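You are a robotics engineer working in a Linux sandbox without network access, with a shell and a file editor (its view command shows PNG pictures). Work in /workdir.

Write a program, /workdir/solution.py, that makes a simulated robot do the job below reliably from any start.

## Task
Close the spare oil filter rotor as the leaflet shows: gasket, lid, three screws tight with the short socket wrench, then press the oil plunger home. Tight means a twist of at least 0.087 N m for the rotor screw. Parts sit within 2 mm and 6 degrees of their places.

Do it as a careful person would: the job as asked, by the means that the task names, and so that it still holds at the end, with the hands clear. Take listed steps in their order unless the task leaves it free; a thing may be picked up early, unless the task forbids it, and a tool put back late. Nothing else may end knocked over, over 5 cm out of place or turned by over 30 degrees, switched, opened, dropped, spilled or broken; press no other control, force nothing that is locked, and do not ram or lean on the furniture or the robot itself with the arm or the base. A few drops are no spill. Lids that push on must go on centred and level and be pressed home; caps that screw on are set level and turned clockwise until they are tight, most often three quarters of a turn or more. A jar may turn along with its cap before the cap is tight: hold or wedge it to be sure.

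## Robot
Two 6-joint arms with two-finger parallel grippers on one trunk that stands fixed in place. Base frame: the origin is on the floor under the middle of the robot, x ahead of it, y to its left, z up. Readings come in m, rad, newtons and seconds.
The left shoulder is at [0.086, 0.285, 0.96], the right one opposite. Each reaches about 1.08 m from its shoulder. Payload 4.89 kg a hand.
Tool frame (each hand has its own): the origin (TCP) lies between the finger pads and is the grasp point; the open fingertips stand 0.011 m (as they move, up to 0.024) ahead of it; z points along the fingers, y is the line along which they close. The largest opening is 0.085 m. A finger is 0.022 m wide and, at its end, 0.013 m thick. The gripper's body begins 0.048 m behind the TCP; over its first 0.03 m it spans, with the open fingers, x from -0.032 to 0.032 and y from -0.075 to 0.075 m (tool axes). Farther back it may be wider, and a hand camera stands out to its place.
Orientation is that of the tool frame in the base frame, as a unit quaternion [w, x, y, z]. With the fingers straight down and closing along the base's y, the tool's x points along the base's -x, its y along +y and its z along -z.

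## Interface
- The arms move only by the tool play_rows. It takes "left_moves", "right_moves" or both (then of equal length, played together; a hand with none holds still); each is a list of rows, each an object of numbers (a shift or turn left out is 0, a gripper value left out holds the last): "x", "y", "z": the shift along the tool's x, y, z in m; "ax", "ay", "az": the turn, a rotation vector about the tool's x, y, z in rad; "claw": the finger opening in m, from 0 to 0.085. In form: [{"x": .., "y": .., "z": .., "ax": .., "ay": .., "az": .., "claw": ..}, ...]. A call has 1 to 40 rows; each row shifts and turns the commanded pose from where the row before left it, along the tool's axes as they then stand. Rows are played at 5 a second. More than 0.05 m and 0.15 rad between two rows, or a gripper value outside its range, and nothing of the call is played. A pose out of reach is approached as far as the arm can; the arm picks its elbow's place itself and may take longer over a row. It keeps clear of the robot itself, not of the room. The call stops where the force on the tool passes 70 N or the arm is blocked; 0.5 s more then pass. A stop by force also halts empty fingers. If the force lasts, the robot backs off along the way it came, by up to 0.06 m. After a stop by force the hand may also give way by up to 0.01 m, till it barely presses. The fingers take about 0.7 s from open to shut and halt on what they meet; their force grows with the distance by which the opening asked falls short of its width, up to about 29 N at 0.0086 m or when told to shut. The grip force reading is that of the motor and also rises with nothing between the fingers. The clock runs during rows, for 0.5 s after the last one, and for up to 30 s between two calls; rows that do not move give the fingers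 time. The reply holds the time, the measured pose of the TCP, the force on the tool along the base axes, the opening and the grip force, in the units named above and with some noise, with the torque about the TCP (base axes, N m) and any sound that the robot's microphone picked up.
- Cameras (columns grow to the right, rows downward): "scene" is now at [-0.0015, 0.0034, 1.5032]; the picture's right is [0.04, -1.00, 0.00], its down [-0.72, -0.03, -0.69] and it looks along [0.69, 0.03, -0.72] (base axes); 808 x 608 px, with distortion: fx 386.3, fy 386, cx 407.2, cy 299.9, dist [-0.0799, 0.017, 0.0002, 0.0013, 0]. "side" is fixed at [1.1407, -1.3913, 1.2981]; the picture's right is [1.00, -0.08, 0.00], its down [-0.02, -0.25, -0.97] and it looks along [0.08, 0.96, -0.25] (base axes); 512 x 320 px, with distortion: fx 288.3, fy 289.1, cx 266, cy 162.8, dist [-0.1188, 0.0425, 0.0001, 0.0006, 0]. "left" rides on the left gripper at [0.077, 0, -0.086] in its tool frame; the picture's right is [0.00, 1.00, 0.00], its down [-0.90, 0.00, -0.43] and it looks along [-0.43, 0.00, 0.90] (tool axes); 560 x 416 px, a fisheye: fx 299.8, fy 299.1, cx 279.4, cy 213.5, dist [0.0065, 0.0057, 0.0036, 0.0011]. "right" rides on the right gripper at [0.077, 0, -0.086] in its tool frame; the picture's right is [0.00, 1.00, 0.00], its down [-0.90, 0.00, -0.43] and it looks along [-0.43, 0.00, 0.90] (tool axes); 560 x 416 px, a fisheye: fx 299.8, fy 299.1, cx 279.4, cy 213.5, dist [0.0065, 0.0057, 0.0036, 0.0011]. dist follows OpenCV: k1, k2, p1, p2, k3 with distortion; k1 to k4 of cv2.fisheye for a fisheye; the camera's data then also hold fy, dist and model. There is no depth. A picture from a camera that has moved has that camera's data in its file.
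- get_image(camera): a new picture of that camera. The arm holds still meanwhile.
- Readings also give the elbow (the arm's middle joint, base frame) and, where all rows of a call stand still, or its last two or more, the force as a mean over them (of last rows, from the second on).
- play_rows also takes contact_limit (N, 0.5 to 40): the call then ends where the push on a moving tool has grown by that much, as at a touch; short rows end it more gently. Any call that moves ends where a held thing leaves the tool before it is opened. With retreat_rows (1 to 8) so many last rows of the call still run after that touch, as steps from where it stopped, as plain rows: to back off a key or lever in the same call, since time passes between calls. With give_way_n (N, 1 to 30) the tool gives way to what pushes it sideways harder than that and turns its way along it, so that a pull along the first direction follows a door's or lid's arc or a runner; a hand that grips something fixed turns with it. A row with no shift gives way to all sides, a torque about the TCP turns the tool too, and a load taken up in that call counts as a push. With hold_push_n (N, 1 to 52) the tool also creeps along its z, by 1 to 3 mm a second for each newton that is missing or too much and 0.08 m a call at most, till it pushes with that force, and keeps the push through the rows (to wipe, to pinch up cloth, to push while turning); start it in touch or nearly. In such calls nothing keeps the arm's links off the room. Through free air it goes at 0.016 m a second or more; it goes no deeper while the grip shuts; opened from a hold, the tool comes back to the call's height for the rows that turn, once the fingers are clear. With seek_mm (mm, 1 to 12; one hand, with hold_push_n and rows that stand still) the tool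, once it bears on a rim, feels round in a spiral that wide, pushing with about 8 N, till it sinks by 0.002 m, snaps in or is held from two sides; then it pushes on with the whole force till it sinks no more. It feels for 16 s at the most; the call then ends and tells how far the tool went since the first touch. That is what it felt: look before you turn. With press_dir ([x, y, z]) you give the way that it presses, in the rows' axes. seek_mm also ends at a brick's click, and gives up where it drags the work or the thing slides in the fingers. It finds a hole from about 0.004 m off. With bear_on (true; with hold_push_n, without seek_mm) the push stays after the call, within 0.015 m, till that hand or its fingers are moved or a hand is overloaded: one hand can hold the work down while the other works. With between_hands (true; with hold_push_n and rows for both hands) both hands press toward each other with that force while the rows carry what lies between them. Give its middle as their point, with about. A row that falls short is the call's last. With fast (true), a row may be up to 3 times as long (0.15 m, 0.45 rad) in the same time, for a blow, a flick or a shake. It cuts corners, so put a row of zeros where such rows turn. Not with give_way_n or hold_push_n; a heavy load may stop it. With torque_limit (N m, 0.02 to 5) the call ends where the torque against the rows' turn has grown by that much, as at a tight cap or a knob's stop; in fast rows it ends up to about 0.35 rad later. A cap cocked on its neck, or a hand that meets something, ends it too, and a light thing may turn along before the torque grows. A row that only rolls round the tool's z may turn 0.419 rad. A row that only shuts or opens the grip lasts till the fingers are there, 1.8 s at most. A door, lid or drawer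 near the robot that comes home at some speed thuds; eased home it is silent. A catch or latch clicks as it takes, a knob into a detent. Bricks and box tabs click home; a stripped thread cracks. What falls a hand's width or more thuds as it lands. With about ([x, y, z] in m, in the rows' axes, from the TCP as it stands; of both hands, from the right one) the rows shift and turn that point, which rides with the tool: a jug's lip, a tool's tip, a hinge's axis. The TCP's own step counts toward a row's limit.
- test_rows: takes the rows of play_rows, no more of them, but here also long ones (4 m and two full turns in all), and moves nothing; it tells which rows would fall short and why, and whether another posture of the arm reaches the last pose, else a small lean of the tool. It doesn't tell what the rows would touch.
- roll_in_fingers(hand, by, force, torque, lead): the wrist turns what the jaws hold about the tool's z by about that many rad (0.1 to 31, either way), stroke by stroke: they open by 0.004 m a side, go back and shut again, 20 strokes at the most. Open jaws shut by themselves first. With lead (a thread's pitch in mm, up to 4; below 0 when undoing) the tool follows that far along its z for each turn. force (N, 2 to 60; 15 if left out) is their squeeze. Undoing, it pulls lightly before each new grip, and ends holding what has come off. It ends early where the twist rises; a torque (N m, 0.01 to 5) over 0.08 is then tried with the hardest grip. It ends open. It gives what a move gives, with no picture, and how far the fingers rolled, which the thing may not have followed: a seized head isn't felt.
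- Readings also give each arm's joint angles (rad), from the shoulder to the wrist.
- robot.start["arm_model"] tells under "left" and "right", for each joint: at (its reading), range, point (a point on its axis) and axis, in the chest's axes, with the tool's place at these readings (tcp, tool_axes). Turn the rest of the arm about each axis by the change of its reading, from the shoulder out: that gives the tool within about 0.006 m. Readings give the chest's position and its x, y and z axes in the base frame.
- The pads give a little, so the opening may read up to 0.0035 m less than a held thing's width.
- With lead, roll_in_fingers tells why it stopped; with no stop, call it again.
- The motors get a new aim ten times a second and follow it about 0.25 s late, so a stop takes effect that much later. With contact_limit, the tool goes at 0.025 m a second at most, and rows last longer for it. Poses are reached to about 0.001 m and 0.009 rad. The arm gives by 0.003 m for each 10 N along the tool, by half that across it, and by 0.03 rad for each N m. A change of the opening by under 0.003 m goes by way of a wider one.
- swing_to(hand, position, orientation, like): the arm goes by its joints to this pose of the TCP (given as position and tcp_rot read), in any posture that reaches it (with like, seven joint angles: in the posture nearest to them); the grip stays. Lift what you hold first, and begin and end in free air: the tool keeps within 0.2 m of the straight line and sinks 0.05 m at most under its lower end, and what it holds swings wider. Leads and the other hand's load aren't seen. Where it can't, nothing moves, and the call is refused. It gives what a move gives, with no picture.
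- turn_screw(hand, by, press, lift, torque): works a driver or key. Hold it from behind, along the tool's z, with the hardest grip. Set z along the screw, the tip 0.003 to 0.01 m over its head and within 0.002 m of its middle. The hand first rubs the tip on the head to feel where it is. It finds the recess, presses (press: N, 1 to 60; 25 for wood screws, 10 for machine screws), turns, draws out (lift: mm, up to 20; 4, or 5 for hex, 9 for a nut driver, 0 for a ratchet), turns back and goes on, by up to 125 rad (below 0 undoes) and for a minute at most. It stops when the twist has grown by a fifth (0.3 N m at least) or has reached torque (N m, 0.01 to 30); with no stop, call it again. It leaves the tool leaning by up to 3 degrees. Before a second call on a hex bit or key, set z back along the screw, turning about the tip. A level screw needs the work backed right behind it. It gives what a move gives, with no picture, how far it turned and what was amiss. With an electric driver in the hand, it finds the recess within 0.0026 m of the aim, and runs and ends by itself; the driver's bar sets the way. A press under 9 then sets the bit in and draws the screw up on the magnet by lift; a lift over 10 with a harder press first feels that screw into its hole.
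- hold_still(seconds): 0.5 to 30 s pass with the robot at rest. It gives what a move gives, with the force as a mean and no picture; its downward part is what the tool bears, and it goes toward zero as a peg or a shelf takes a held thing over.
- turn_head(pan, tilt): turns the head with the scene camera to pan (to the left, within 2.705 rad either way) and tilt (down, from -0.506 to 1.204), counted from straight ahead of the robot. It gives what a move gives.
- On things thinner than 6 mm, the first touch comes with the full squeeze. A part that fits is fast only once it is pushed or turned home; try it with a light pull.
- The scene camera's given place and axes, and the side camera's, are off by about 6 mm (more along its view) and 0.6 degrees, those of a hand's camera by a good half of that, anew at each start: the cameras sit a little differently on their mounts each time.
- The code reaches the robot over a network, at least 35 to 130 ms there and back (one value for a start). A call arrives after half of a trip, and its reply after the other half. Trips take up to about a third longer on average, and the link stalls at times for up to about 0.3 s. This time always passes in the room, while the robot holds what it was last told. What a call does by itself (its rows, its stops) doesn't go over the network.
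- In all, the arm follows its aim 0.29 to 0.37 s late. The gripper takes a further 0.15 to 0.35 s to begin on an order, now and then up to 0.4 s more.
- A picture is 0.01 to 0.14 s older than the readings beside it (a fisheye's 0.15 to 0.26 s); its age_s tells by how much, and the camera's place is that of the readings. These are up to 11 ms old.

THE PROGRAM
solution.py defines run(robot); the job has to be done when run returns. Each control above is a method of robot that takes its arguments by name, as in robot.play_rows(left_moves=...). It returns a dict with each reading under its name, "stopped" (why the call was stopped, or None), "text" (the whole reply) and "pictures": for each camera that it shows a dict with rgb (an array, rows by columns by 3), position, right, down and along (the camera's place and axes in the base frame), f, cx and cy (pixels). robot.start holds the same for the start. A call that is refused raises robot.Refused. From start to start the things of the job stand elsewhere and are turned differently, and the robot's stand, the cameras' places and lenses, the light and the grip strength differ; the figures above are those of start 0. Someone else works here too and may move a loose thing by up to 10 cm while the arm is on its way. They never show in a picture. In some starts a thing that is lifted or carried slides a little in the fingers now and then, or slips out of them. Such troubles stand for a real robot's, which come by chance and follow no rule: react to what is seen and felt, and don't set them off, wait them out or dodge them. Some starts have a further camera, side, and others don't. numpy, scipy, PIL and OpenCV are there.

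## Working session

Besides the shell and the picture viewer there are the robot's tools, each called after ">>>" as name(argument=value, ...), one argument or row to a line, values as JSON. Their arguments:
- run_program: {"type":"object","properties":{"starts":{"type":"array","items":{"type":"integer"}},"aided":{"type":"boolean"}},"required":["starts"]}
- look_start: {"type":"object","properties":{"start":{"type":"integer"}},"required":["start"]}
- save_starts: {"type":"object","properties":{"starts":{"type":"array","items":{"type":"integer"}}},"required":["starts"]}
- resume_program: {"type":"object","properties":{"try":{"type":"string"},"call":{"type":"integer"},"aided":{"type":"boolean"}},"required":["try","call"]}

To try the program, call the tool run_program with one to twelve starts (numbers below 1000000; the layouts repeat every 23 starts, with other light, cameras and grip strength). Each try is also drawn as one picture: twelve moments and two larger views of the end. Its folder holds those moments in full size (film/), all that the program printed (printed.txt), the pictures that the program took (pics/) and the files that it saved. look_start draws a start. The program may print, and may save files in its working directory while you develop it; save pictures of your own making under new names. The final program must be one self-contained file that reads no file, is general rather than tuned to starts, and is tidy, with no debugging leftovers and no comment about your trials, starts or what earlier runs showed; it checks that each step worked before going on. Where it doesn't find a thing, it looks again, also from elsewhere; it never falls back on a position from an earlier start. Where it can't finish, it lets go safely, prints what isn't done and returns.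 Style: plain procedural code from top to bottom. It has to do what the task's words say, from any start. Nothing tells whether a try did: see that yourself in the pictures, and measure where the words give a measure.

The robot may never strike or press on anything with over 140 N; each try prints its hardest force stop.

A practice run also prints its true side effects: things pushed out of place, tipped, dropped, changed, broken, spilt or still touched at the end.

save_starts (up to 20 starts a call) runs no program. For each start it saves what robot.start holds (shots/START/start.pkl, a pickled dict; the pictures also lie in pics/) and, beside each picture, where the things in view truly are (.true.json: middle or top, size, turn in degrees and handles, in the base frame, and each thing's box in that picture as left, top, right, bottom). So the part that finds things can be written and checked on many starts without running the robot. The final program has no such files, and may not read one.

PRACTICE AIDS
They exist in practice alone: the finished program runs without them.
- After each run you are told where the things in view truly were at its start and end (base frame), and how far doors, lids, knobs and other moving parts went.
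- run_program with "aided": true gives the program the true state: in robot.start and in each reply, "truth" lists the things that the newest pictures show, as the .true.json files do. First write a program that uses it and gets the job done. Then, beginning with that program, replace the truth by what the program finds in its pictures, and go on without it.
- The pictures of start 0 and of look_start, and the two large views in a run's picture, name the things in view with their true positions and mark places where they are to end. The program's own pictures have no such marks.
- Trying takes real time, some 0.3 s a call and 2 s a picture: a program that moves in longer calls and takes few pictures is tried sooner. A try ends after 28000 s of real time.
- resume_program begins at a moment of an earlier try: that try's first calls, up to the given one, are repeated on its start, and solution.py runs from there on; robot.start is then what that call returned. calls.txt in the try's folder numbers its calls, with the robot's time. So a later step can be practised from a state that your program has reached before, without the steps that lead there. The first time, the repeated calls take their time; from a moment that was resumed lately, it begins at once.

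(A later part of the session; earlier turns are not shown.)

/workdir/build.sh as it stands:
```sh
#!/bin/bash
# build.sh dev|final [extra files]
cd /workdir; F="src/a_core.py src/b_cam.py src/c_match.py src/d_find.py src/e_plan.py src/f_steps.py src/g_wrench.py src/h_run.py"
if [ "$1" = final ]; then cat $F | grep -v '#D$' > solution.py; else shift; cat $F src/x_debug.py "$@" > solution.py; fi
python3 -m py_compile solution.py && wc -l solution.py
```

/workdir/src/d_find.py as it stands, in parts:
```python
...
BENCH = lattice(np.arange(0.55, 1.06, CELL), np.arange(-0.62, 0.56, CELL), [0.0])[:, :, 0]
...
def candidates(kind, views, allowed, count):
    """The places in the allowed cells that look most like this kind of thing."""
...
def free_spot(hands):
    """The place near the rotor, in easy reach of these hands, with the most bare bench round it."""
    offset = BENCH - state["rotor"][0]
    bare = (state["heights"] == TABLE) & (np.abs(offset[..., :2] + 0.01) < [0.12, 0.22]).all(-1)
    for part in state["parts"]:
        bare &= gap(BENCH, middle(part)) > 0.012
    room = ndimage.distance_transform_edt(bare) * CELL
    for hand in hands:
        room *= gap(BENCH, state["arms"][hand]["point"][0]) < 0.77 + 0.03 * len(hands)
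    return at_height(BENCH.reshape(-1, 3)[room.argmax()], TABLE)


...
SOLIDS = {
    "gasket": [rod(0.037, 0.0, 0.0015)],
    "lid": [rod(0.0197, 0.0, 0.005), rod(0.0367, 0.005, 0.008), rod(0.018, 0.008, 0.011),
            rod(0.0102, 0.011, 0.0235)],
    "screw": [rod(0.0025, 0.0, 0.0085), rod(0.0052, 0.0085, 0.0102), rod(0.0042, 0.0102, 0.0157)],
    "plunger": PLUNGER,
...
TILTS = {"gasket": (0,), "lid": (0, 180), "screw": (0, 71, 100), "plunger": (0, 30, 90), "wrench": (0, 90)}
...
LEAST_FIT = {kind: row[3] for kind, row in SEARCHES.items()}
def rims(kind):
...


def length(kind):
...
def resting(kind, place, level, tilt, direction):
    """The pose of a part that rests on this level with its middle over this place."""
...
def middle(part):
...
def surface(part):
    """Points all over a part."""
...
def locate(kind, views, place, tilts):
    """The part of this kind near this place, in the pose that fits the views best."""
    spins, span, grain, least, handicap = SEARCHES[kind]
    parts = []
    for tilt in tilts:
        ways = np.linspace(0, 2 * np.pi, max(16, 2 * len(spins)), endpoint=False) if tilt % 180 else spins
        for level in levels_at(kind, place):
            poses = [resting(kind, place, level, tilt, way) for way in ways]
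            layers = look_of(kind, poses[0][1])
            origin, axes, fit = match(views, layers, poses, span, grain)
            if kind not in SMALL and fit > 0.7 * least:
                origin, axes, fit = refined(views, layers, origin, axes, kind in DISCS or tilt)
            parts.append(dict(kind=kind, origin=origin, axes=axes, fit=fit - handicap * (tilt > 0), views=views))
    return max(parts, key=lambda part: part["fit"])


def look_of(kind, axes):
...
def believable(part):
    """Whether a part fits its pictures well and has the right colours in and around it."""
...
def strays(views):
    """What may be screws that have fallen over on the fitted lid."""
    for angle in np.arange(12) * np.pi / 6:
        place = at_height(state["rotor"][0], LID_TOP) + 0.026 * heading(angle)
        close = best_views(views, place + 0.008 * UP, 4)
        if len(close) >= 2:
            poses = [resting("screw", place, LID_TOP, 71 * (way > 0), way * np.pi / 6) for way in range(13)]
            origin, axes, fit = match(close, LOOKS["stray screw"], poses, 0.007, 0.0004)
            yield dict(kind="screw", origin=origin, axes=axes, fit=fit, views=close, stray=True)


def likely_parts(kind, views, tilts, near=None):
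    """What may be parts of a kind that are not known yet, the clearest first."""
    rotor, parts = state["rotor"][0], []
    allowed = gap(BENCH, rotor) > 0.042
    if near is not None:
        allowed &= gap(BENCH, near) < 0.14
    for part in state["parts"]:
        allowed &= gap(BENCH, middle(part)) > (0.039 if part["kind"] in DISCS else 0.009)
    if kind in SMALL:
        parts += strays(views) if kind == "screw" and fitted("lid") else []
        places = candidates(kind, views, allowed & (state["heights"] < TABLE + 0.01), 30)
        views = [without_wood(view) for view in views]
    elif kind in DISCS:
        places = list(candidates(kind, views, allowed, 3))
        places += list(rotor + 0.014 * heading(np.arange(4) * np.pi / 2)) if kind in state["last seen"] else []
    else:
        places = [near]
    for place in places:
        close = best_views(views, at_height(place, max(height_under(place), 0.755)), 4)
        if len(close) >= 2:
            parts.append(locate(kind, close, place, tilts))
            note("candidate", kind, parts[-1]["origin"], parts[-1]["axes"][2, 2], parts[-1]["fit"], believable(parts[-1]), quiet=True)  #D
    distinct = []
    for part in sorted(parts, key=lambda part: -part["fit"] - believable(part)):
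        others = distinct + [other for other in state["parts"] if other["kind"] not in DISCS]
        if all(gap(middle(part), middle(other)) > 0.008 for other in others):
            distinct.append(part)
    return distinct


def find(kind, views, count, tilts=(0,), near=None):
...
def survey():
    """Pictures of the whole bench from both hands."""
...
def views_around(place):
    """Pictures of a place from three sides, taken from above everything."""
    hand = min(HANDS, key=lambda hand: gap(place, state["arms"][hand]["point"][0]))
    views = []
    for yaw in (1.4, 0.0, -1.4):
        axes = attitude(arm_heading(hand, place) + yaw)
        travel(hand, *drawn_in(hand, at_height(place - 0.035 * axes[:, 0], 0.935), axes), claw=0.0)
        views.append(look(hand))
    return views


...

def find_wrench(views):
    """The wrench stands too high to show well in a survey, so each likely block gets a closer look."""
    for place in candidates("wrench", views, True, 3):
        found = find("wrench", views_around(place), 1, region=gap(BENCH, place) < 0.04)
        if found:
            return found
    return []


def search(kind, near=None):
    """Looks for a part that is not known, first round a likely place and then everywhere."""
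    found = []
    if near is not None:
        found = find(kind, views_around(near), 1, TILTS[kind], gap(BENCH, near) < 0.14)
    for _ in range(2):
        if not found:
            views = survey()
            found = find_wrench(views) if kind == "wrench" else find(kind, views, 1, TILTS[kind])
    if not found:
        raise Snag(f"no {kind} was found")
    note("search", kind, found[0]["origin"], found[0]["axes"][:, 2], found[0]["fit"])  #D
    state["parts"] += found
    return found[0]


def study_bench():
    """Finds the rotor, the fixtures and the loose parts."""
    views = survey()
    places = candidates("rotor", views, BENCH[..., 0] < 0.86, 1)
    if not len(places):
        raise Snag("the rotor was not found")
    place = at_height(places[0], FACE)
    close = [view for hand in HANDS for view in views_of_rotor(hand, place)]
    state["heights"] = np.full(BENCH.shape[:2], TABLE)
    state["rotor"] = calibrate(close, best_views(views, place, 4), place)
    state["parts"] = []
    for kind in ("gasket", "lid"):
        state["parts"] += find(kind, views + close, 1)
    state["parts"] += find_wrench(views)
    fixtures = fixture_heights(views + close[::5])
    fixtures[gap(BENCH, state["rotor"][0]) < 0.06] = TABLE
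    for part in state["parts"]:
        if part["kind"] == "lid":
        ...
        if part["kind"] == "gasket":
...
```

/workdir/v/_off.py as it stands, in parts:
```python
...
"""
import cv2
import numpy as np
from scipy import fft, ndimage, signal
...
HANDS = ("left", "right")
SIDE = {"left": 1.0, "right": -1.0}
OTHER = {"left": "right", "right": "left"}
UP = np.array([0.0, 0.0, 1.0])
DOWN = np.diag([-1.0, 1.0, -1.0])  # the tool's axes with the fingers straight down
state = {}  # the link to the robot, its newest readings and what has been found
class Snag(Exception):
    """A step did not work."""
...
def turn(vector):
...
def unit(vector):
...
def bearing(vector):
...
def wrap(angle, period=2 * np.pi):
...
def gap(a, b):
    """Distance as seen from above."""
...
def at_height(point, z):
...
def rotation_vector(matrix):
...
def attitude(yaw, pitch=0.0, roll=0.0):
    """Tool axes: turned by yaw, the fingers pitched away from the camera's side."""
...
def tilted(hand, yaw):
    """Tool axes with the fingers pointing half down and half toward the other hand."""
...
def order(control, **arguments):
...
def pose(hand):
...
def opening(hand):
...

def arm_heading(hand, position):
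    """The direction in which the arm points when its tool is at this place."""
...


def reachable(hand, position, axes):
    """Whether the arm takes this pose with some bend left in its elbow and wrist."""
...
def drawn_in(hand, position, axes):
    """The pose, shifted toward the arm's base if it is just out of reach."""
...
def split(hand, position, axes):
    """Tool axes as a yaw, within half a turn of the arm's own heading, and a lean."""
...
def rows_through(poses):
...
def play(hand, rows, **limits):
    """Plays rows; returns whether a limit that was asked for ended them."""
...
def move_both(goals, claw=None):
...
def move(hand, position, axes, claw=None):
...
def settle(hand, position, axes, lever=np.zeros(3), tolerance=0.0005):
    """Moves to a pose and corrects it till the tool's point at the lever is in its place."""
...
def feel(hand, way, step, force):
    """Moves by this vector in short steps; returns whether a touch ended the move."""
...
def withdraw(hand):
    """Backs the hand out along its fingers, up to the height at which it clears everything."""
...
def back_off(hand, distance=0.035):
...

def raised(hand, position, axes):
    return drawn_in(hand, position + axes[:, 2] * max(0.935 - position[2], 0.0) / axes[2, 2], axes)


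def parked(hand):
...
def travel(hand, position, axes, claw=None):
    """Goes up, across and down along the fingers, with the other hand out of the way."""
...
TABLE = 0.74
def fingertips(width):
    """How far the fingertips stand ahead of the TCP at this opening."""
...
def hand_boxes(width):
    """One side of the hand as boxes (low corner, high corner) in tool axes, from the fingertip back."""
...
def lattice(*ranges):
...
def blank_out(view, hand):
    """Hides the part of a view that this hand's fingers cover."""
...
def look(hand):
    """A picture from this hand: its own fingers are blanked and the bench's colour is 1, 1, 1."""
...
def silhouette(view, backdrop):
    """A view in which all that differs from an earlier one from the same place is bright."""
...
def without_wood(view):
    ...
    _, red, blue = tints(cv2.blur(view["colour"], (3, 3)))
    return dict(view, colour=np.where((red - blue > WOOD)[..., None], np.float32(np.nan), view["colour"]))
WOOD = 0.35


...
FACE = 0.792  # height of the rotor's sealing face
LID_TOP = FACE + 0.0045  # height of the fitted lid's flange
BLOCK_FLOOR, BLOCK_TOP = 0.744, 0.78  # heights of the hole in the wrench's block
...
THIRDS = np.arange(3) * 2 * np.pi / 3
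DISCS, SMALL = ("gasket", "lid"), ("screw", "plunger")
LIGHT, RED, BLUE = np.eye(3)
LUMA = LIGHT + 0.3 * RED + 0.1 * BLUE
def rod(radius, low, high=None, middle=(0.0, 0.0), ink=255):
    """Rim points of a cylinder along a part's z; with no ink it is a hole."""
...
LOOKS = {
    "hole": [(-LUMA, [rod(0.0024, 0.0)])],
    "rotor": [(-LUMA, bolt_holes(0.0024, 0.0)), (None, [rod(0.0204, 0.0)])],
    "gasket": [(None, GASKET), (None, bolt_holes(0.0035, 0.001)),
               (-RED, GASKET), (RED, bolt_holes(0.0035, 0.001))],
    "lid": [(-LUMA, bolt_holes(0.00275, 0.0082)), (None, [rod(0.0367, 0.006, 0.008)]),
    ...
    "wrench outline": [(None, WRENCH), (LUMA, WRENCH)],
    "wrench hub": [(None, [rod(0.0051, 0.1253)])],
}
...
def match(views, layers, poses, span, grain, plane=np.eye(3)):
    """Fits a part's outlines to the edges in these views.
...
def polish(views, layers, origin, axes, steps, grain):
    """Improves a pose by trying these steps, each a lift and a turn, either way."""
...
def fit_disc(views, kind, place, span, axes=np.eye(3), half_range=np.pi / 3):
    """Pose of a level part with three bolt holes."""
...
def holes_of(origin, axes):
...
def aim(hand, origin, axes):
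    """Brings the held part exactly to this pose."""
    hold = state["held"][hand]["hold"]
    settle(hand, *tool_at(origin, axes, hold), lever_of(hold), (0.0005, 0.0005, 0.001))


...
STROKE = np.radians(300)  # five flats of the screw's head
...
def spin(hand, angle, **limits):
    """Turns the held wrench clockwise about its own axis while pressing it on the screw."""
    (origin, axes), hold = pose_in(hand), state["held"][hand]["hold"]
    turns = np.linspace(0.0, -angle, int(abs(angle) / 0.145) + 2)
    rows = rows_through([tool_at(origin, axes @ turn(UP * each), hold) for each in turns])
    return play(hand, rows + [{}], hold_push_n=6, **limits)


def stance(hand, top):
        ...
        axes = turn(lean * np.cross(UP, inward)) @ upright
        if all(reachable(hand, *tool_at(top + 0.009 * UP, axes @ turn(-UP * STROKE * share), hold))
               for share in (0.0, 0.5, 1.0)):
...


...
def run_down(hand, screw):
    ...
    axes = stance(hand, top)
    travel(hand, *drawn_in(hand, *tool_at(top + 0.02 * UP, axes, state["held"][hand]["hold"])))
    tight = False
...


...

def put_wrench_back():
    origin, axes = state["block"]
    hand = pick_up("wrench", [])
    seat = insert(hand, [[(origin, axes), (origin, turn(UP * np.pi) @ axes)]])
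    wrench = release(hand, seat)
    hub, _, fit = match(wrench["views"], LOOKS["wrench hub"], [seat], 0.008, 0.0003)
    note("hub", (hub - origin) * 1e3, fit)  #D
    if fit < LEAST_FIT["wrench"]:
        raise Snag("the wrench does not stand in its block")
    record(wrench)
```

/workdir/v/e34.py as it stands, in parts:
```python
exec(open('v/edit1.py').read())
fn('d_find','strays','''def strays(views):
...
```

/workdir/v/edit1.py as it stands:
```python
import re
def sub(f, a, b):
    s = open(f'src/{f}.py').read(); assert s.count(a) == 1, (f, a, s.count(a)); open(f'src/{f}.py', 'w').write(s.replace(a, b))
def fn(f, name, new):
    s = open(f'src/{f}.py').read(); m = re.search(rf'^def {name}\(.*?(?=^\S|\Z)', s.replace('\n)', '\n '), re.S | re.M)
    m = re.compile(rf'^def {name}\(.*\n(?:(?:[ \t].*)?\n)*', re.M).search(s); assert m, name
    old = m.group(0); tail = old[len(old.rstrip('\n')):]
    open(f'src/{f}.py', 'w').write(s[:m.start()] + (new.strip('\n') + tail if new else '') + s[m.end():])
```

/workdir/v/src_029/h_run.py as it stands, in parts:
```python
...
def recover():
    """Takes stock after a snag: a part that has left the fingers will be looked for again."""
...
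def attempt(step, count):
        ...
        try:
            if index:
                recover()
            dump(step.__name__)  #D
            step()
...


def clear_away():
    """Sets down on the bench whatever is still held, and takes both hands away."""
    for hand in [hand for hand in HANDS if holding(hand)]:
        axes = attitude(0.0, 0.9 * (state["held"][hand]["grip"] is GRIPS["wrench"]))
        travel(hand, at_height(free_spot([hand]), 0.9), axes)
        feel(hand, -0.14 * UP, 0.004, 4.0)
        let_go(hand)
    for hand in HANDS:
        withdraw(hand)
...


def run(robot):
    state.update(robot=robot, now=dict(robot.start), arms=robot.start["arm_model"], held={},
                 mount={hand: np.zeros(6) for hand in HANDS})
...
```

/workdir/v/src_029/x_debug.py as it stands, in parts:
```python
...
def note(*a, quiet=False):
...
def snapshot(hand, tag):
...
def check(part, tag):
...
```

```bash
cd /workdir; cat > src/e_plan.py <<'E'


# ---------------------------------------------------------------- planning a grip

# A seat is a pose that a part may be given. A hold is the tool's place and axes in the axes of a part.
# A grip is a hold with the fingers' opening before and after they shut, what speaks against it, and
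# its use: to "fit" the part as it is held, to "pass on" to the other hand, or to "set aside".

# Grips on the head of an upright part: the two openings, the fingertips' height over the part's foot,
# how far a ledge under the fingertips reaches, and the pitches and shifts on the pad that may be used.
HEAD_GRIPS = {
    "gasket": (0.085, 0.074, -0.0034, 0.0, (0.0,), (0.0,)),
    "lid": (0.036, 0.0204, 0.0128, 0.011, (0.0, 0.25, -0.25), (0.0,)),
    "screw": (0.02, 0.008, 0.0107, 0.0035, (0.0, 0.25, -0.25, 0.5, -0.5), (0.0, 0.005, -0.005)),
    "plunger": (0.026, 0.0146, 0.014, 0.005, (0.0, 0.25, -0.25, 0.5, -0.5), (0.0, 0.004, -0.004)),
    "wrench": (0.03, 0.0088, 0.057, 0.0, (0.0,), (0.0,)),
}
# Grips on the stem of a fallen part: the two openings, the place of the pads' edge along its axis,
# and how far the ledge next to that edge reaches.
STEM_GRIPS = {
    "lid": (0.054, 0.0394, 0.004, 0.0),
    "screw": (0.016, 0.005, 0.0073, 0.0046),
    "plunger": (0.02, 0.009, 0.0088, 0.0058),
    "wrench": (0.026, 0.008, 0.05, 0.0),
}


def tool_at(origin, axes, grip):
    return origin + axes @ grip["hold"][0], axes @ grip["hold"][1]


def hold_of(origin, axes, position, frame):
    return (position - origin) @ axes, axes.T @ frame


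def lever_of(grip):
    """The part's origin in tool axes."""
    return -grip["hold"][0] @ grip["hold"][1]


def standoff(grip):
    """How far back from a hold the fingertips are well clear of the part."""
    position, frame = grip["hold"]
    return 0.043 - ((rims(grip["kind"]) - position) @ frame[:, 2]).min()


def lowest_tip(position, axes, width):
    """Height of the fingertips' lowest corner."""
    return position[2] + fingertips(width) * axes[2, 2] - np.abs(axes[2, :2]) @ [0.011, width / 2 + 0.013]


def head_grip(kind, yaw, pitch=0.0, shift=0.0):
    wide, width, height, ledge, _, _ = HEAD_GRIPS[kind]
    frame = attitude(yaw, pitch)
    position = UP * (height + ledge * abs(np.tan(pitch))) - frame @ [shift, 0.0, fingertips(width)]
    holes_hidden = abs(wrap(yaw, THIRDS[1])) if kind == "lid" else 0.0
    return dict(kind=kind, use="fit", hold=(position, frame), wide=wide, width=width, rest=np.eye(3),
                cost=0.012 * abs(pitch) + 0.4 * abs(shift) + 0.004 * holes_hidden)


def head_grips(part):
    """Grips on an upright part, with the fingertips no lower than the bench."""
    kind = part["kind"]
    yaws = np.arange(0, 2 * np.pi, np.pi if kind == "wrench" else np.pi / 12)
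    for yaw, pitch, shift in itertools.product(yaws, *HEAD_GRIPS[kind][4:]):
        grip = head_grip(kind, yaw, pitch, shift)
        lift = max(TABLE - lowest_tip(*tool_at(part["origin"], part["axes"], grip), grip["width"]), 0.0)
        yield dict(grip, hold=(grip["hold"][0] + lift * UP, grip["hold"][1]), cost=grip["cost"] + 2 * lift)


def stem_grips(part):
    """Grips on a lying or upturned part that leave its head free for the other hand."""
    kind, origin, axes = part["kind"], part["origin"], part["axes"]
    wide, width, edge, ledge = STEM_GRIPS[kind]
    rise = axes[2, 2]
    if rise < -0.7:
        holds = [((edge - fingertips(width)) * UP, turn(UP * yaw)) for yaw in np.arange(12) * np.pi / 6]
    else:
        way = unit(at_height(axes[:, 2], 0.0))
        corner = origin + edge * axes[:, 2] - ledge * abs(rise) * way
        corner[2] = max(corner[2] - 0.004, surface(part)[:, 2].min() + 0.001)
        position = corner - 0.011 * way + fingertips(width) * UP
        holds = [hold_of(origin, axes, position, attitude(bearing(side * way)))
                 for side in ((1, -1) if rise < 0.2 else (1,))]
    for hold in holds:
        yield dict(kind=kind, use="pass on", hold=hold, wide=wide, width=width, rest=axes, cost=0.0)


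def pinches(part):
    """Grips on a small part from any side, only good for carrying it to where there is more room."""
    kind, origin, axes = part["kind"], part["origin"], part["axes"]
    points, head = surface(part), origin + 0.7 * length(kind) * axes[:, 2]
    for yaw, pitch, shift in itertools.product(np.arange(24) * np.pi / 12, (0.0, 0.2, -0.2, 0.45, -0.45),
                                               (0.0, 0.007, -0.007)):
        frame = attitude(yaw, pitch)
        across = (points - head) @ frame[:, 1]
        position = head + frame @ [shift, (across.min() + across.max()) / 2, 0.0]
        position += frame[:, 2] * (points[:, 2].min() + 0.001 - lowest_tip(position, frame, 0.0)) / frame[2, 2]
        depth = (position - head) @ frame[:, 2] + fingertips(0.0)
        askew = abs(np.sin(2 * np.arccos(np.clip(axes[:, 2] @ frame[:, 1], -1, 1))))
        if depth > 0.0:
            yield dict(kind=kind, use="set aside", hold=hold_of(origin, axes, position, frame),
                       wide=np.ptp(across) + 0.008, width=0.006, rest=axes,
                       cost=0.011 + 0.003 * askew + 0.3 * abs(shift) + 2 * max(0.003 - depth, 0.0))


def grips_for(part):
    if "stray" not in part:
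        yield from stem_grips(part) if fallen(part) else head_grips(part)
    if part["kind"] in SMALL:
        yield from pinches(part)


def obstacles(place, without):
    """Points on all that stands near this place, save one part."""
    heights, distance = state["heights"], gap(BENCH, place)
    tops = BENCH + UP * heights[..., None]
    wide = (BENCH + UP * ndimage.maximum_filter(heights, 3)[..., None])[::3, ::3]
    points = [tops[(distance < 0.06) & (heights > TABLE)],
              wide[(np.abs(distance[::3, ::3] - 0.14) < 0.08) & (wide[..., 2] > TABLE)]]
    beside = ndimage.minimum_filter(heights, 3)
    for z in np.arange(TABLE + 0.006, 0.84, 0.006):
        points.append(BENCH[(distance < 0.06) & (heights > z) & (beside < z)] + UP * z)
    points += [surface(part) for part in state["parts"] if part is not without
               and gap(part["origin"], place) < 0.22]
    return np.vstack(points + [place - UP])


def clearance(points, position, axes, grip):
    """How near the hand comes to any of the points on its way along the fingers to this pose."""
    local = np.float32((points - position) @ axes)
    local[:, 1] = np.abs(local[:, 1])
    boxes = np.float32(np.vstack([hand_boxes(grip["wide"]), hand_boxes(grip["width"])[:1]]))
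    boxes[:, 0, 2] = -1.0
    outside = np.maximum(boxes[:, None, 0] - local, local - boxes[:, None, 1])
    return float((np.linalg.norm(np.maximum(outside, 0), axis=-1) + np.minimum(outside.max(-1), 0)).min())


def wrist_turn(hand, position, axes):
    return abs(split(hand, position, axes)[0] - arm_heading(hand, position))


def best_seat(hand, part, grip, seats):
    """A seat that this hand reaches with room to spare; the groups of seats are tried in order."""
    for group in seats:
        points, options = obstacles(group[0][0], part), []
        for seat in group:
            tool = tool_at(*seat, grip)
            room = clearance(points, *tool, grip)
            if room > 0.0:
                options.append((min(room, 0.012) - 0.0005 * wrist_turn(hand, *tool), seat, tool))
        for _, seat, (position, axes) in sorted(options, key=lambda option: -option[0]):
            if reachable(hand, position + 0.02 * UP, axes):
                return seat
    return None


def serves(hand, part, grip, seats):
    """Whether a part that is taken with this grip can go on to one of the seats."""
    if not seats or grip["use"] == "set aside":
        return True
    if grip["use"] == "pass on":
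        hand, grip = OTHER[hand], head_grip(part["kind"], 0.0)
    return best_seat(hand, part, grip, seats) is not None


def plan_grip(part, seats):
    """The hand and the grip that leave the most room and let the part reach a seat, with their merit."""
    points, options = obstacles(middle(part), part), []
    for grip in grips_for(part):
        position, axes = tool_at(part["origin"], part["axes"], grip)
        room = clearance(points, position, axes, grip)
        failures = sum(abs(axes[:, 1] @ closing) > 0.92 for closing in misses_at(part))
        for hand in HANDS:
            stretch = gap(position, state["arms"][hand]["point"][0])
            if room > -0.002 and axes[2, 2] < -0.8 and stretch < 1.1:
                awkward = 0.0004 * wrist_turn(hand, position, axes) + 0.003 * stretch
                options.append((min(room, 0.012) - grip["cost"] - 0.006 * failures - awkward, hand, grip))
    for merit, hand, grip in sorted(options, key=lambda option: -option[0]):
        if reachable(hand, *tool_at(part["origin"], part["axes"], grip)) and serves(hand, part, grip, seats):
            note("plan", part["kind"], hand, grip["use"], "room", round(1e3 * clearance(points, *tool_at(part["origin"], part["axes"], grip), grip), 1), "tool", *tool_at(part["origin"], part["axes"], grip)[1].T[[0, 2]].round(2), quiet=True)  #D
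            return merit, hand, grip
    return -np.inf, None, None


def seats_at(origin, axes, count):
    """The same seat, turned about the upright in this many ways."""
    return [(origin, turn(UP * 2 * np.pi * k / count) @ axes) for k in range(count)]


def seats_on_rotor(place, z, count):
    return seats_at(at_height(place, z), state["rotor"][1], count)
E
cat > src/f_steps.py <<'E'


# ---------------------------------------------------------------- holding a part

def forget(part):
    state["parts"] = [other for other in state["parts"] if other is not part]
    state["last seen"][part["kind"]] = middle(part)


def loose(kind):
    """The known parts of a kind that are not fitted yet; looks for one if there is none."""
    parts = [part for part in state["parts"] if part["kind"] == kind and not part.get("fitted")]
    return parts or [search(kind, state["last seen"].get(kind))]


def pose_in(hand):
    """The pose of the part that a hand holds."""
    (position, frame), grip = pose(hand), state["held"][hand]
    return position + frame @ lever_of(grip), frame @ grip["hold"][1].T


def note_pose(hand, origin, axes):
    state["held"][hand]["hold"] = hold_of(origin, axes, *pose(hand))


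def holding(hand):
    return hand in state["held"] and opening(hand) > state["held"][hand]["width"] - 0.003


def check_hold(hand):
    if not holding(hand):
        raise Snag(f"the {state['held'][hand]['kind']} has left the fingers")


def give_up_grip(hand, why):
    """Ends a try in which the grip proved of no use; the next try will take the part anew."""
    state["held"][hand]["use"] = "set aside"
    raise Snag(f"the {state['held'][hand]['kind']} {why}")


def shut_on(hand, part, grip):
    settle(hand, *tool_at(part["origin"], part["axes"], grip), tolerance=(0.0006, 0.0008, 0.0003))
    play(hand, [{"claw": grip["width"] - 0.005 if part["kind"] == "gasket" else 0.0}])
    note("shut", part["kind"], round(opening(hand) * 1e3, 1), (pose(hand)[0] - tool_at(part["origin"], part["axes"], grip)[0]) @ pose(hand)[1] * 1e3)  #D
    part["felt"] = opening(hand)


def onto_flats(hand, screw, grip):
    """A screw pivots in a grip across the corners of its head, so this takes it by the flats instead."""
    points, options = obstacles(middle(screw), None), []
    for twelfth in turn(np.outer([1, -1], UP * np.pi / 6)):
        turned = dict(grip, hold=(twelfth @ grip["hold"][0], twelfth @ grip["hold"][1]), wide=0.015)
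        tool = tool_at(screw["origin"], screw["axes"], turned)
        options.append((clearance(points, *tool, turned) if reachable(hand, *tool) else -1.0, turned))
    room, turned = max(options, key=lambda option: option[0])
    if room < -0.001:
        return grip
    play(hand, [{"claw": turned["wide"]}])
    shut_on(hand, screw, turned)
    return dict(turned, wide=grip["wide"])


def grasp(hand, part, grip):
    """Closes in on a part along the fingers and shuts them; returns whether they hold it."""
    position, axes = tool_at(part["origin"], part["axes"], grip)
    move(hand, position - (standoff(grip) - 0.006) * axes[:, 2], axes)
    if feel(hand, position - 0.001 * axes[:, 2] - pose(hand)[0], 0.002, 4.0):
        note("blocked", part["kind"], (pose(hand)[0] - position) * 1e3)  #D
        return False
    shut_on(hand, part, grip)
    if (part["kind"], grip["use"]) == ("screw", "fit") and 0.0086 < opening(hand) < 0.0098:
        grip = onto_flats(hand, part, grip)
    if not -0.003 < opening(hand) - grip["width"] < (0.02 if grip["use"] == "set aside" else 0.0018):
        play(hand, [{"claw": grip["wide"]}])
        return False
    position, axes = tool_at(part["origin"], part["axes"], grip)
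    shift = (pose(hand)[0] - position) @ axes * [1, 0, 1]
    state["held"][hand] = dict(grip, hold=(grip["hold"][0] + grip["hold"][1] @ shift, grip["hold"][1]))
    return True


def let_go(hand):
    """Opens the fingers; returns the part, which is taken to stay where it is."""
    origin, axes = pose_in(hand)
    grip = state["held"].pop(hand)
    state["last seen"][grip["kind"]] = origin
    play(hand, [{"claw": grip["wide"]}])
    return dict(kind=grip["kind"], origin=origin, axes=axes)


def inspect(hand):
    """The other hand's camera measures how a part really sits in the fingers."""
    observer, kind = OTHER[hand], state["held"][hand]["kind"]
    frame, plane = tilted(hand, 0.0), tilted(observer, SIDE[observer] * np.pi / 2)
    spot, half = at_height(free_spot(HANDS), 0.92), length(kind) / 2
    position = spot - frame @ (lever_of(state["held"][hand]) + half * state["held"][hand]["hold"][1][2])
    travel(hand, position - 0.08 * frame[:, 2], frame)
    move(observer, spot - plane @ [0.055, 0.0, 0.05 + half], plane, claw=0.0)
    backdrop = look(observer)
    move(hand, position, frame)
    view = silhouette(look(observer), backdrop)
    blank_out(view, hand)
    origin, axes = pose_in(hand)
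    pivot = pose(hand)[0] + 0.016 * frame[:, 2]
    for slack, span, grain in ((0.6, 0.01, 0.0005), (0.09, 0.002, 0.0003), (0.018, 0.001, 0.0002)):
        turns = turn(np.linspace(-slack, slack, 15)[:, None] * frame[:, 1])
        poses = [(pivot + each @ (origin - pivot), each @ axes) for each in turns]
        origin, axes, fit = match([view], [(LIGHT, SOLIDS[kind])], poses, span, grain, plane)
    note("inspect", kind, (origin - pose_in(hand)[0]) @ pose(hand)[1] * 1e3, np.degrees(rotation_vector(axes @ pose_in(hand)[1].T) @ pose(hand)[1])[1], round(fit, 2))  #D
    check(dict(kind=kind, origin=origin, axes=axes), "inspected")  #D
    if fit > 0.15:
        note_pose(hand, origin, axes)
    back_off(observer, 0.08)
    check_hold(hand)


def offer(hand):
    """Turns the head of the held part toward the other hand."""
    headward = state["held"][hand]["hold"][1][2]
    if headward[2] > 0.7:
        frame = turn(0.6 * SIDE[hand] * UP) @ tilted(hand, SIDE[hand] * np.pi / 2, np.pi / 2)
        move(hand, at_height(pose(hand)[0], 1.0), frame)
    else:
        frames = [tilted(hand, yaw) for yaw in (np.pi / 2, -np.pi / 2)]
        move(hand, pose(hand)[0], max(frames, key=lambda frame: frame[2] @ headward))


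def hand_over(giver):
    """Stands up a part that is held by its stem: the other hand takes it by its head."""
    taker, kind = OTHER[giver], state["held"][giver]["kind"]
    inspect(giver)
    offer(giver)
    origin, axes = pose_in(giver)
    grips = [head_grip(kind, yaw) for yaw in np.arange(0, 2 * np.pi, np.pi if kind == "wrench" else np.pi / 6)]
    away = pose(giver)[1][:, 2] + [-0.2, 0.0, 0.2]
    grip = max(grips, key=lambda grip: axes @ grip["hold"][1][:, 0] @ away)
    move(taker, *tool_at(origin + (standoff(grip) + 0.04) * axes[:, 2], axes, grip), claw=grip["wide"])
    if not grasp(taker, dict(kind=kind, origin=origin, axes=axes), grip):
        back_off(taker, standoff(grip) + 0.04)
        give_up_grip(giver, "was not passed on")
    let_go(giver)
    back_off(giver, 0.08)
    note("handed over", opening(taker))  #D
    inspect(taker)
    return taker


# ---------------------------------------------------------------- setting down

# For each part's hole: its depth, the height under which the part is surely in it, and the force of a touch.
HOLES = {"lid": (0.004, 0.002, 2.5), "screw": (0.0047, 0.0027, 2.5), "plunger": (0.01, 0.005, 10.0),
         "wrench": (0.036, 0.016, 5.0)}
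OFFSETS = lattice(*[np.arange(-0.003, 0.0031, 0.00025)] * 2, [0.0])[:, :, 0]


def measure_disc_in(hand):
    """Measures how the gasket or the lid is shifted and turned in the fingers."""
    kind, (origin, axes) = state["held"][hand]["kind"], pose_in(hand)
    found, turned, fit = fit_disc([look(hand)], kind, origin, 0.008, axes, 0.3)
    note("in hand", kind, (found - origin) @ pose(hand)[1] * 1e3, np.degrees(rotation_vector(turned @ axes.T)[2]), round(fit, 3))  #D
    check(dict(kind=kind, origin=found, axes=turned), "in hand")  #D
    if fit > LEAST_FIT[kind]:
        note_pose(hand, found, turned)


def carry(hand, seats, height):
    """Brings the held part to this height over the best of the seats; returns that seat."""
    grip = state["held"][hand]
    seat = best_seat(hand, None, grip, seats)
    if seat is None:
        give_up_grip(hand, "cannot be brought to its place")
    travel(hand, *tool_at(seat[0] + height * UP, seat[1], grip))
    check_hold(hand)
    if grip["kind"] in DISCS and grip["use"] == "fit":
        measure_disc_in(hand)
    return seat


def aim(hand, origin, axes):
    """Brings the held part exactly to this pose."""
    grip = state["held"][hand]
    settle(hand, *tool_at(origin, axes, grip), lever_of(grip), (0.0005, 0.0005, 0.001))


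def lower(hand, height, force=2.5):
    """Lowers the held part till it touches or its foot is at this height; returns the foot's height."""
    feel(hand, UP * (height - pose_in(hand)[0][2]), 0.001, force)
    return pose_in(hand)[0][2]


def set_aside(hand):
    """Puts the held part down where the bench has the most room."""
    kind, rest = state["held"][hand]["kind"], state["held"][hand]["rest"]
    origin, _ = resting(kind, free_spot([hand]), TABLE, rest)
    carry(hand, [seats_at(origin, rest, 12)], 0.02)
    lower(hand, origin[2] - 0.004)
    let_go(hand)
    withdraw(hand)
    note("set aside", kind, origin)  #D


def feel_in(hand, seat):
    """Seeks a hole by light touches, each where it is likeliest; returns whether the held part went in."""
    depth, inside, force = HOLES[state["held"][hand]["kind"]]
    height, odds = pose_in(hand)[0][2], np.exp(-(gap(OFFSETS, 0.0) / 0.0013) ** 2)
    for _ in range(7):
        offset = OFFSETS.reshape(-1, 3)[ndimage.gaussian_filter(odds, 2).argmax()]
        aim(hand, at_height(seat[0] + offset, height), seat[1])
        proud = lower(hand, seat[0][2] - 0.002, force) - seat[0][2]
        note("touch", state["held"][hand]["kind"], offset[:2] * 1e3, (pose_in(hand)[0] - seat[0]) * 1e3)  #D
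        check_hold(hand)
        if proud < inside:
            return True
        if proud > 1.1 * depth + 0.001:
            break
        odds *= 1 - 0.9 * (gap(seat[0] + OFFSETS, pose_in(hand)[0]) < 0.0007)
        height = seat[0][2] + proud + 0.003
    position, axes = pose(hand)
    move(hand, position + 0.02 * UP, axes)
    return False


def insert(hand, seats):
    """Puts the held part into the hole at one of the seats; returns that seat."""
    for index in range(3):
        if index:
            inspect(hand)
        seat = carry(hand, seats, HOLES[state["held"][hand]["kind"]][0] + 0.018)
        if feel_in(hand, seat):
            return seat
    give_up_grip(hand, "did not go into its hole")


def release(hand, seat):
    """Lets go of a part in its seat; returns the part with a picture of it."""
    distance = standoff(state["held"][hand])
    part = dict(let_go(hand), origin=seat[0], axes=seat[1])
    back_off(hand, distance + 0.005)
    return dict(part, views=[look(hand)])


def record(part):
    forget(part)
    state["parts"].append(dict(part, fitted=True))
    check(part, "set")  #D


# ---------------------------------------------------------------- picking up

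def still_there(part, view):
    """Checks a part's place in a close picture and makes it more exact."""
    kind, origin, axes = part["kind"], part["origin"], part["axes"]
    layers = LOOKS["wrench hub"] if kind == "wrench" and not fallen(part) else look_of(part)
    seen, _, fit = match([view], layers, [(origin, axes)], 0.005, 0.0003)
    note("still_there", kind, (seen - origin)[:2] * 1e3, round(fit, 2), quiet=True)  #D
    if fit < 0.75 * LEAST_FIT[kind] or gap(seen, origin) > 0.0025:
        return False
    spin = 0.005 if kind in DISCS else 0.04 if kind in SMALL and fallen(part) else 0.0
    steps = [(0.0, spin * UP)] if spin else []
    part["origin"], part["axes"], _ = polish([view] + part["views"][:2], layers, origin, axes, steps, 0.0003)
    return True


def take(hand, part, grip):
    """Tries one grip on a part; where that fails, it finds out how the part lies now."""
    kind, (position, axes) = part["kind"], tool_at(part["origin"], part["axes"], grip)
    travel(hand, position - standoff(grip) * axes[:, 2], axes, claw=grip["wide"])
    seen = still_there(part, look(hand))
    check(part, "before")  #D
    forget(part)
    if seen and grasp(hand, part, grip):
        withdraw(hand)
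    elif kind in SMALL and grip["use"] == "fit" and abs(part.pop("felt", 0.0) - STEM_GRIPS[kind][1]) < 0.001:
        back_off(hand)
        state["parts"].append(dict(part, origin=2 * middle(part) - part["origin"], axes=part["axes"] @ DOWN))
    else:
        state["misses"].append((middle(part), seen * axes[:, 1]))
        search(kind, middle(part))


def pick_up(kind, seats):
    """Takes a part of this kind so that it can go to one of the seats; returns the hand."""
    for _ in range(8):
        for hand, grip in list(state["held"].items()):
            if grip["kind"] == kind and grip["use"] != "set aside":
                return hand if grip["use"] == "fit" else hand_over(hand)
            set_aside(hand)
        plans = [(*plan_grip(part, seats), part) for part in loose(kind)]
        _, hand, grip, part = max(plans, key=lambda plan: plan[0])
        if hand is None:
            forget(part)
            state["misses"].append((middle(part), np.zeros(3)))
            raise Snag(f"the {kind} is out of reach")
        take(hand, part, grip)
    raise Snag(f"the {kind} could not be picked up")


# ---------------------------------------------------------------- gasket and lid

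def as_laid(part):
    """The gasket or lid on the rotor as its pictures show it, and the shift and turn that it lacks."""
    kind, (centre, holes) = part["kind"], state["rotor"]
    origin, axes, fit = fit_disc(part["views"], kind, part["origin"], 0.012)
    spin = wrap(bearing(holes[:, 0]) - bearing(axes[:, 0]), THIRDS[1])
    note("laid", kind, (origin - centre)[:2] * 1e3, round(-np.degrees(spin), 2), round(fit, 2))  #D
    check(dict(kind=kind, origin=origin, axes=axes), "laid")  #D
    if fit < LEAST_FIT[kind]:
        raise Snag(f"the {kind} does not lie on the rotor")
    return dict(part, origin=origin, axes=axes), at_height(centre - origin, 0.0), spin


def in_line(shift, spin):
    return gap(shift, 0.0) < 0.0015 and abs(spin) < 0.028


def line_up(hand, gasket):
    """Slides the gasket on the rotor under the fingertips till its holes are in line."""
    for _ in range(5):
        gasket, shift, spin = as_laid(gasket)
        if in_line(shift, spin):
            return record(gasket)
        ahead = arm_heading(hand, gasket["origin"])
        frame = attitude(ahead + wrap(bearing(shift) - ahead, np.pi))
        move(hand, gasket["origin"] + (fingertips(0.044) + 0.0135) * UP, frame, claw=0.044)
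        feel(hand, -0.016 * UP, 0.001, 2.5)
        here = pose(hand)[0]
        path = [(here + share * shift, turn(share * spin * UP) @ frame) for share in np.linspace(0, 1, 13)]
        play(hand, [{}] * 3 + rows_through(path) + [{}], hold_push_n=5)
        back_off(hand)
        gasket.update(origin=state["rotor"][0], views=[look(hand)])
    raise Snag("the gasket does not lie in its place")


def line_up_again(hand, gasket):
    """Takes a fresh look at a gasket that is known to be on the rotor, and lines it up."""
    forget(gasket)
    travel(hand, *drawn_in(hand, gasket["origin"] + 0.06 * UP, attitude(0.0)), claw=0.085)
    line_up(hand, dict(gasket, views=[look(hand)]))


def fit_gasket():
    centre = state["rotor"][0]
    if not state["held"] and gap(loose("gasket")[0]["origin"], centre) < 0.026:
        return line_up_again(nearest_hand(centre), loose("gasket")[0])
    seats = [seats_on_rotor(centre, FACE + 0.0065, 3)]
    hand = pick_up("gasket", seats)
    origin, axes = carry(hand, seats, 0.018)
    aim(hand, origin + 0.01 * UP, axes)
    aim(hand, at_height(origin, lower(hand, origin[2])), axes)
    line_up(hand, release(hand, (centre, axes)))


def fit_lid():
    if not fitted("gasket"):
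        fit_gasket()
    seats = [seats_on_rotor(state["rotor"][0], FACE - 0.004, 3)]
    hand = pick_up("lid", seats)
    if state["again"]:
        line_up_again(OTHER[hand], fitted("gasket")[0])
    lid, shift, spin = as_laid(release(hand, insert(hand, seats)))
    if not in_line(shift, spin):
        state["parts"].append(lid)
        raise Snag("the lid's holes are not in line")
    record(lid)


# ---------------------------------------------------------------- screws and plunger

def empty_holes():
    """The bolt holes without a screw, the farthest first."""
    holes = sorted(holes_of(*state["rotor"]), key=lambda hole: -hole[0])
    return [hole for hole in holes if all(gap(hole, screw["origin"]) > 0.01 for screw in fitted("screw"))]


def note_screw_in(hole, views):
    """Records the screw in this hole, if the views show one standing upright in it."""
    origin, axes, fit = match(views, LOOKS["screw"], [(hole, np.eye(3))], 0.003, 0.0003)
    bare = match(views, LOOKS["hole"], [(at_height(hole, LID_TOP), np.eye(3))], 0.002, 0.0003)[2]
    note("in hole?", (origin - hole)[:2] * 1e3, round(fit, 2), round(bare, 2))  #D
    if fit > LEAST_FIT["screw"] and bare < 1.8 * fit and gap(origin, hole) < 0.0013:
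        record(dict(kind="screw", origin=hole, axes=axes))


def fit_screws():
    if state["again"] and not state["held"]:
        views = views_around(state["rotor"][0])
        for hole in empty_holes():
            note_screw_in(hole, views)
    while empty_holes():
        seats = [seats_on_rotor(hole, FACE, 24) for hole in empty_holes()]
        hand = pick_up("screw", seats)
        screw = release(hand, insert(hand, seats))
        note_screw_in(screw["origin"], screw["views"])
        if len(empty_holes()) == len(seats):
            raise Snag("a screw does not stand in its hole")
        note("screw done")  #D


def fit_plunger():
    seats = [seats_on_rotor(state["rotor"][0], FACE + 0.01, 24)]
    hand = pick_up("plunger", seats)
    seat = insert(hand, seats)
    note("plunger down", (pose_in(hand)[0] - seat[0]) * 1e3)  #D
    plunger = release(hand, seat)
    state["parts"].append(plunger)
    top = seat[0] + length("plunger") * UP
    move(hand, top + (fingertips(0.0) + 0.015) * UP, attitude(split(hand, *pose(hand))[0]), claw=0.0)
    touched = feel(hand, -0.019 * UP, 0.002, 4.0)
    if touched:
        play(hand, [{}] * 8, hold_push_n=20)
    proud = pose(hand)[0][2] - fingertips(0.0) - top[2]
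    note("plunger pressed", touched, proud * 1e3)  #D
    back_off(hand)
    snapshot(hand, "plunger set")  #D
    if not touched or abs(proud) > 0.002:
        plunger["origin"] = seat[0] + max(proud, 0.0) * UP
        raise Snag("the plunger is not home")
    record(plunger)
E
cat > v/e35.py <<'E'
exec(open('v/edit1.py').read())
sub('a_core','import cv2\n','import itertools\n\nimport cv2\n')
fn('a_core','tilted','''def tilted(hand, yaw, angle=np.pi / 4):
    """Tool axes with the fingers swung from straight down toward the other hand."""
    return turn([-SIDE[hand] * angle, 0.0, 0.0]) @ attitude(yaw)
''')
fn('a_core','raised','''def raised(hand, position, axes):
    return drawn_in(hand, position - axes[:, 2] * max(0.935 - position[2], 0.0) / max(-axes[2, 2], 0.5), axes)
''')
sub('a_core','def arm_heading(','''def nearest_hand(place):
    return min(HANDS, key=lambda hand: gap(place, state["arms"][hand]["point"][0]))


def arm_heading(''')
sub('b_cam','''red - blue > WOOD''','''red - blue > 0.35'''); sub('b_cam','WOOD = 0.35\n','')
sub('c_match','''    "wrench hub"''','''    "block": [(-LUMA, [rod(0.0075, 0.0)])],
    "wrench hub"''')
fn('d_find','resting','''def resting(kind, place, level, axes):
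    """The pose of a part that rests on this level with its middle over this place."""
    return at_height(place - axes[:, 2] * length(kind) / 2, level - (rims(kind) @ axes[2]).min()), axes


def tipped(tilt, direction):
    return turn(UP * direction) @ turn([np.radians(tilt), 0.0, 0.0])
''')
fn('d_find','lying','''def fallen(part):
    return part["axes"][2, 2] < 0.5


def fitted(kind):
    return [part for part in state["parts"] if part["kind"] == kind and part.get("fitted")]


def misses_at(part):
    """The closing directions of the grips that failed where this part is."""
    return [closing for place, closing in state["misses"] if gap(place, middle(part)) < 0.008]


def promise(part):
    """How likely a find is to be real."""
    return part["fit"] + believable(part) - 0.06 * len(misses_at(part))
''')
fn('d_find','look_of','''def look_of(part):
    return LOOKS["stray screw" if "stray" in part else part["kind"] + " outline" * bool(fallen(part))]
''')
sub('d_find','''resting(kind, place, level, tilt, way) for way in ways]
            layers = look_of(kind, poses[0][1])''','''resting(kind, place, level, tipped(tilt, way)) for way in ways]
            layers = look_of(dict(kind=kind, axes=poses[0][1]))''')
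sub('d_find','''resting("screw", place, LID_TOP, 71 * (way > 0), way * np.pi / 6) for way in range(13)]''','''resting("screw", place, LID_TOP, tipped(71 * (k > 0), k * np.pi / 6)) for k in range(13)]''')
sub('d_find','''fit=fit, views=close, stray=True''','''fit=fit - 0.15, views=close, stray=True''')
sub('d_find','''        places = [near]
''','''        places = [near] if near is not None else BENCH[50:160:55, 110:520:55].reshape(-1, 3)
''')
sub('d_find','''sorted(parts, key=lambda part: -part["fit"] - believable(part)):''','''sorted(parts, key=promise, reverse=True):''')
sub('d_find','''    hand = min(HANDS, key=lambda hand: gap(place, state["arms"][hand]["point"][0]))
    views = []
''','''    hand, views = nearest_hand(place), []
''')
fn('d_find','find_wrench','''def find_near(kind, place):
    """Looks at a place from close by; a part that shows off to one side gets a second look."""
    for _ in range(2):
        found = find(kind, views_around(place), 1, TILTS[kind], place)
        if not found or gap(middle(found[0]), place) < 0.05:
            break
        place = middle(found[0])
    return found


def places_to_look(kind, near):
    """First a likely place, then the best guesses from a new survey of the whole bench."""
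    if near is not None:
        yield near
    views = survey()
    if kind == "wrench":
        yield from candidates(kind, views, True, 2)
    yield from map(middle, likely_parts(kind, views, TILTS[kind])[:3])
''')
fn('d_find','search','''def search(kind, near=None):
    """Looks for a part that is not known till it has a clear find, or else takes the best one."""
    found = []
    for place in places_to_look(kind, near):
        found = sorted(found + find_near(kind, place), key=promise, reverse=True)
        if found and promise(found[0]) > 1 + 1.45 * LEAST_FIT[kind]:
            break
    if not found:
        raise Snag(f"no {kind} was found")
    note("search", kind, found[0]["origin"], found[0]["axes"][:, 2], found[0]["fit"], "stray" in found[0])  #D
    state["parts"].append(found[0])
    return found[0]
''')
sub('d_find','''    state["parts"] += find_wrench(views)
''','''    wrench = search("wrench", next(iter(candidates("wrench", views, True, 1)), None))
    state["block"] = wrench["origin"], wrench["axes"]
''')
sub('d_find','''    for kind in ("gasket", "lid"):
        state''','''    for kind in DISCS:
        state''')
sub('d_find','''        bare &= gap(BENCH, middle(part)) > 0.012''','''        bare &= gap(BENCH, middle(part)) > (0.012 if part["kind"] in SMALL else 0.045)''')
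sub('g_wrench','''(origin, axes), hold = pose_in(hand), state["held"][hand]["hold"]''','''(origin, axes), grip = pose_in(hand), state["held"][hand]''')
sub('g_wrench','''turn(UP * each), hold)''','''turn(UP * each), grip)''')
sub('g_wrench','''    hold = state["held"][hand]["hold"]
    upright = turn(UP * (arm_heading(hand, top) + STROKE / 2 - bearing(-hold[1][:, 0])))''','''    grip = state["held"][hand]
    upright = turn(UP * (arm_heading(hand, top) + STROKE / 2 - bearing(-grip["hold"][1][:, 0])))''')
sub('g_wrench','''STROKE * share), hold))''','''STROKE * share), grip))''')
sub('g_wrench','''axes, state["held"][hand]["hold"])))''','''axes, state["held"][hand])))''')
fn('g_wrench','put_wrench_back','''def put_wrench_back():
    hand = pick_up("wrench", [])
    origin, axes = state["block"]
    views = views_around(origin)
    mouth, _, fit = match(views, LOOKS["block"], [(at_height(origin, BLOCK_TOP), axes)], 0.008, 0.0003)
    note("mouth", (mouth - origin) * 1e3, fit)  #D
    seats = seats_at(at_height(mouth if fit > 0.3 else origin, BLOCK_FLOOR), axes, 2)
    seat = insert(hand, [seats[:1], seats[1:]])
    wrench = release(hand, seat)
    hub, _, fit = match(wrench["views"], LOOKS["wrench hub"], [seat], 0.008, 0.0003)
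    note("hub", (hub - seat[0]) * 1e3, fit)  #D
    if fit < 0.75 * LEAST_FIT["wrench"]:
        raise Snag("the wrench does not stand in its block")
    record(wrench)
''')
sub('h_run','''            if index:
                recover()
''','''            state["again"] = index > 0
            if state["again"]:
                recover()
''')
fn('h_run','clear_away','''def clear_away():
    """Sets down on the bench whatever is still held, and takes both hands away."""
    for hand in list(state["held"]):
        set_aside(hand)
    for hand in HANDS:
        withdraw(hand)
    move_both({hand: parked(hand) for hand in HANDS})
''')
sub('h_run','held={},','held={}, misses=[],')
E
python3 v/e35.py; grep -n "lying(" src/[a-h]*.py; ./build.sh dev; sed -n '/^def likely_parts/,/^def find(/p' src/d_find.py | head -5
```

```text
1765 solution.py
def likely_parts(kind, views, tilts, near=None):
    """What may be parts of a kind that are not known yet, the clearest first."""
    rotor, parts = state["rotor"][0], []
    allowed = gap(BENCH, rotor) > 0.042
    if near is not None:
```

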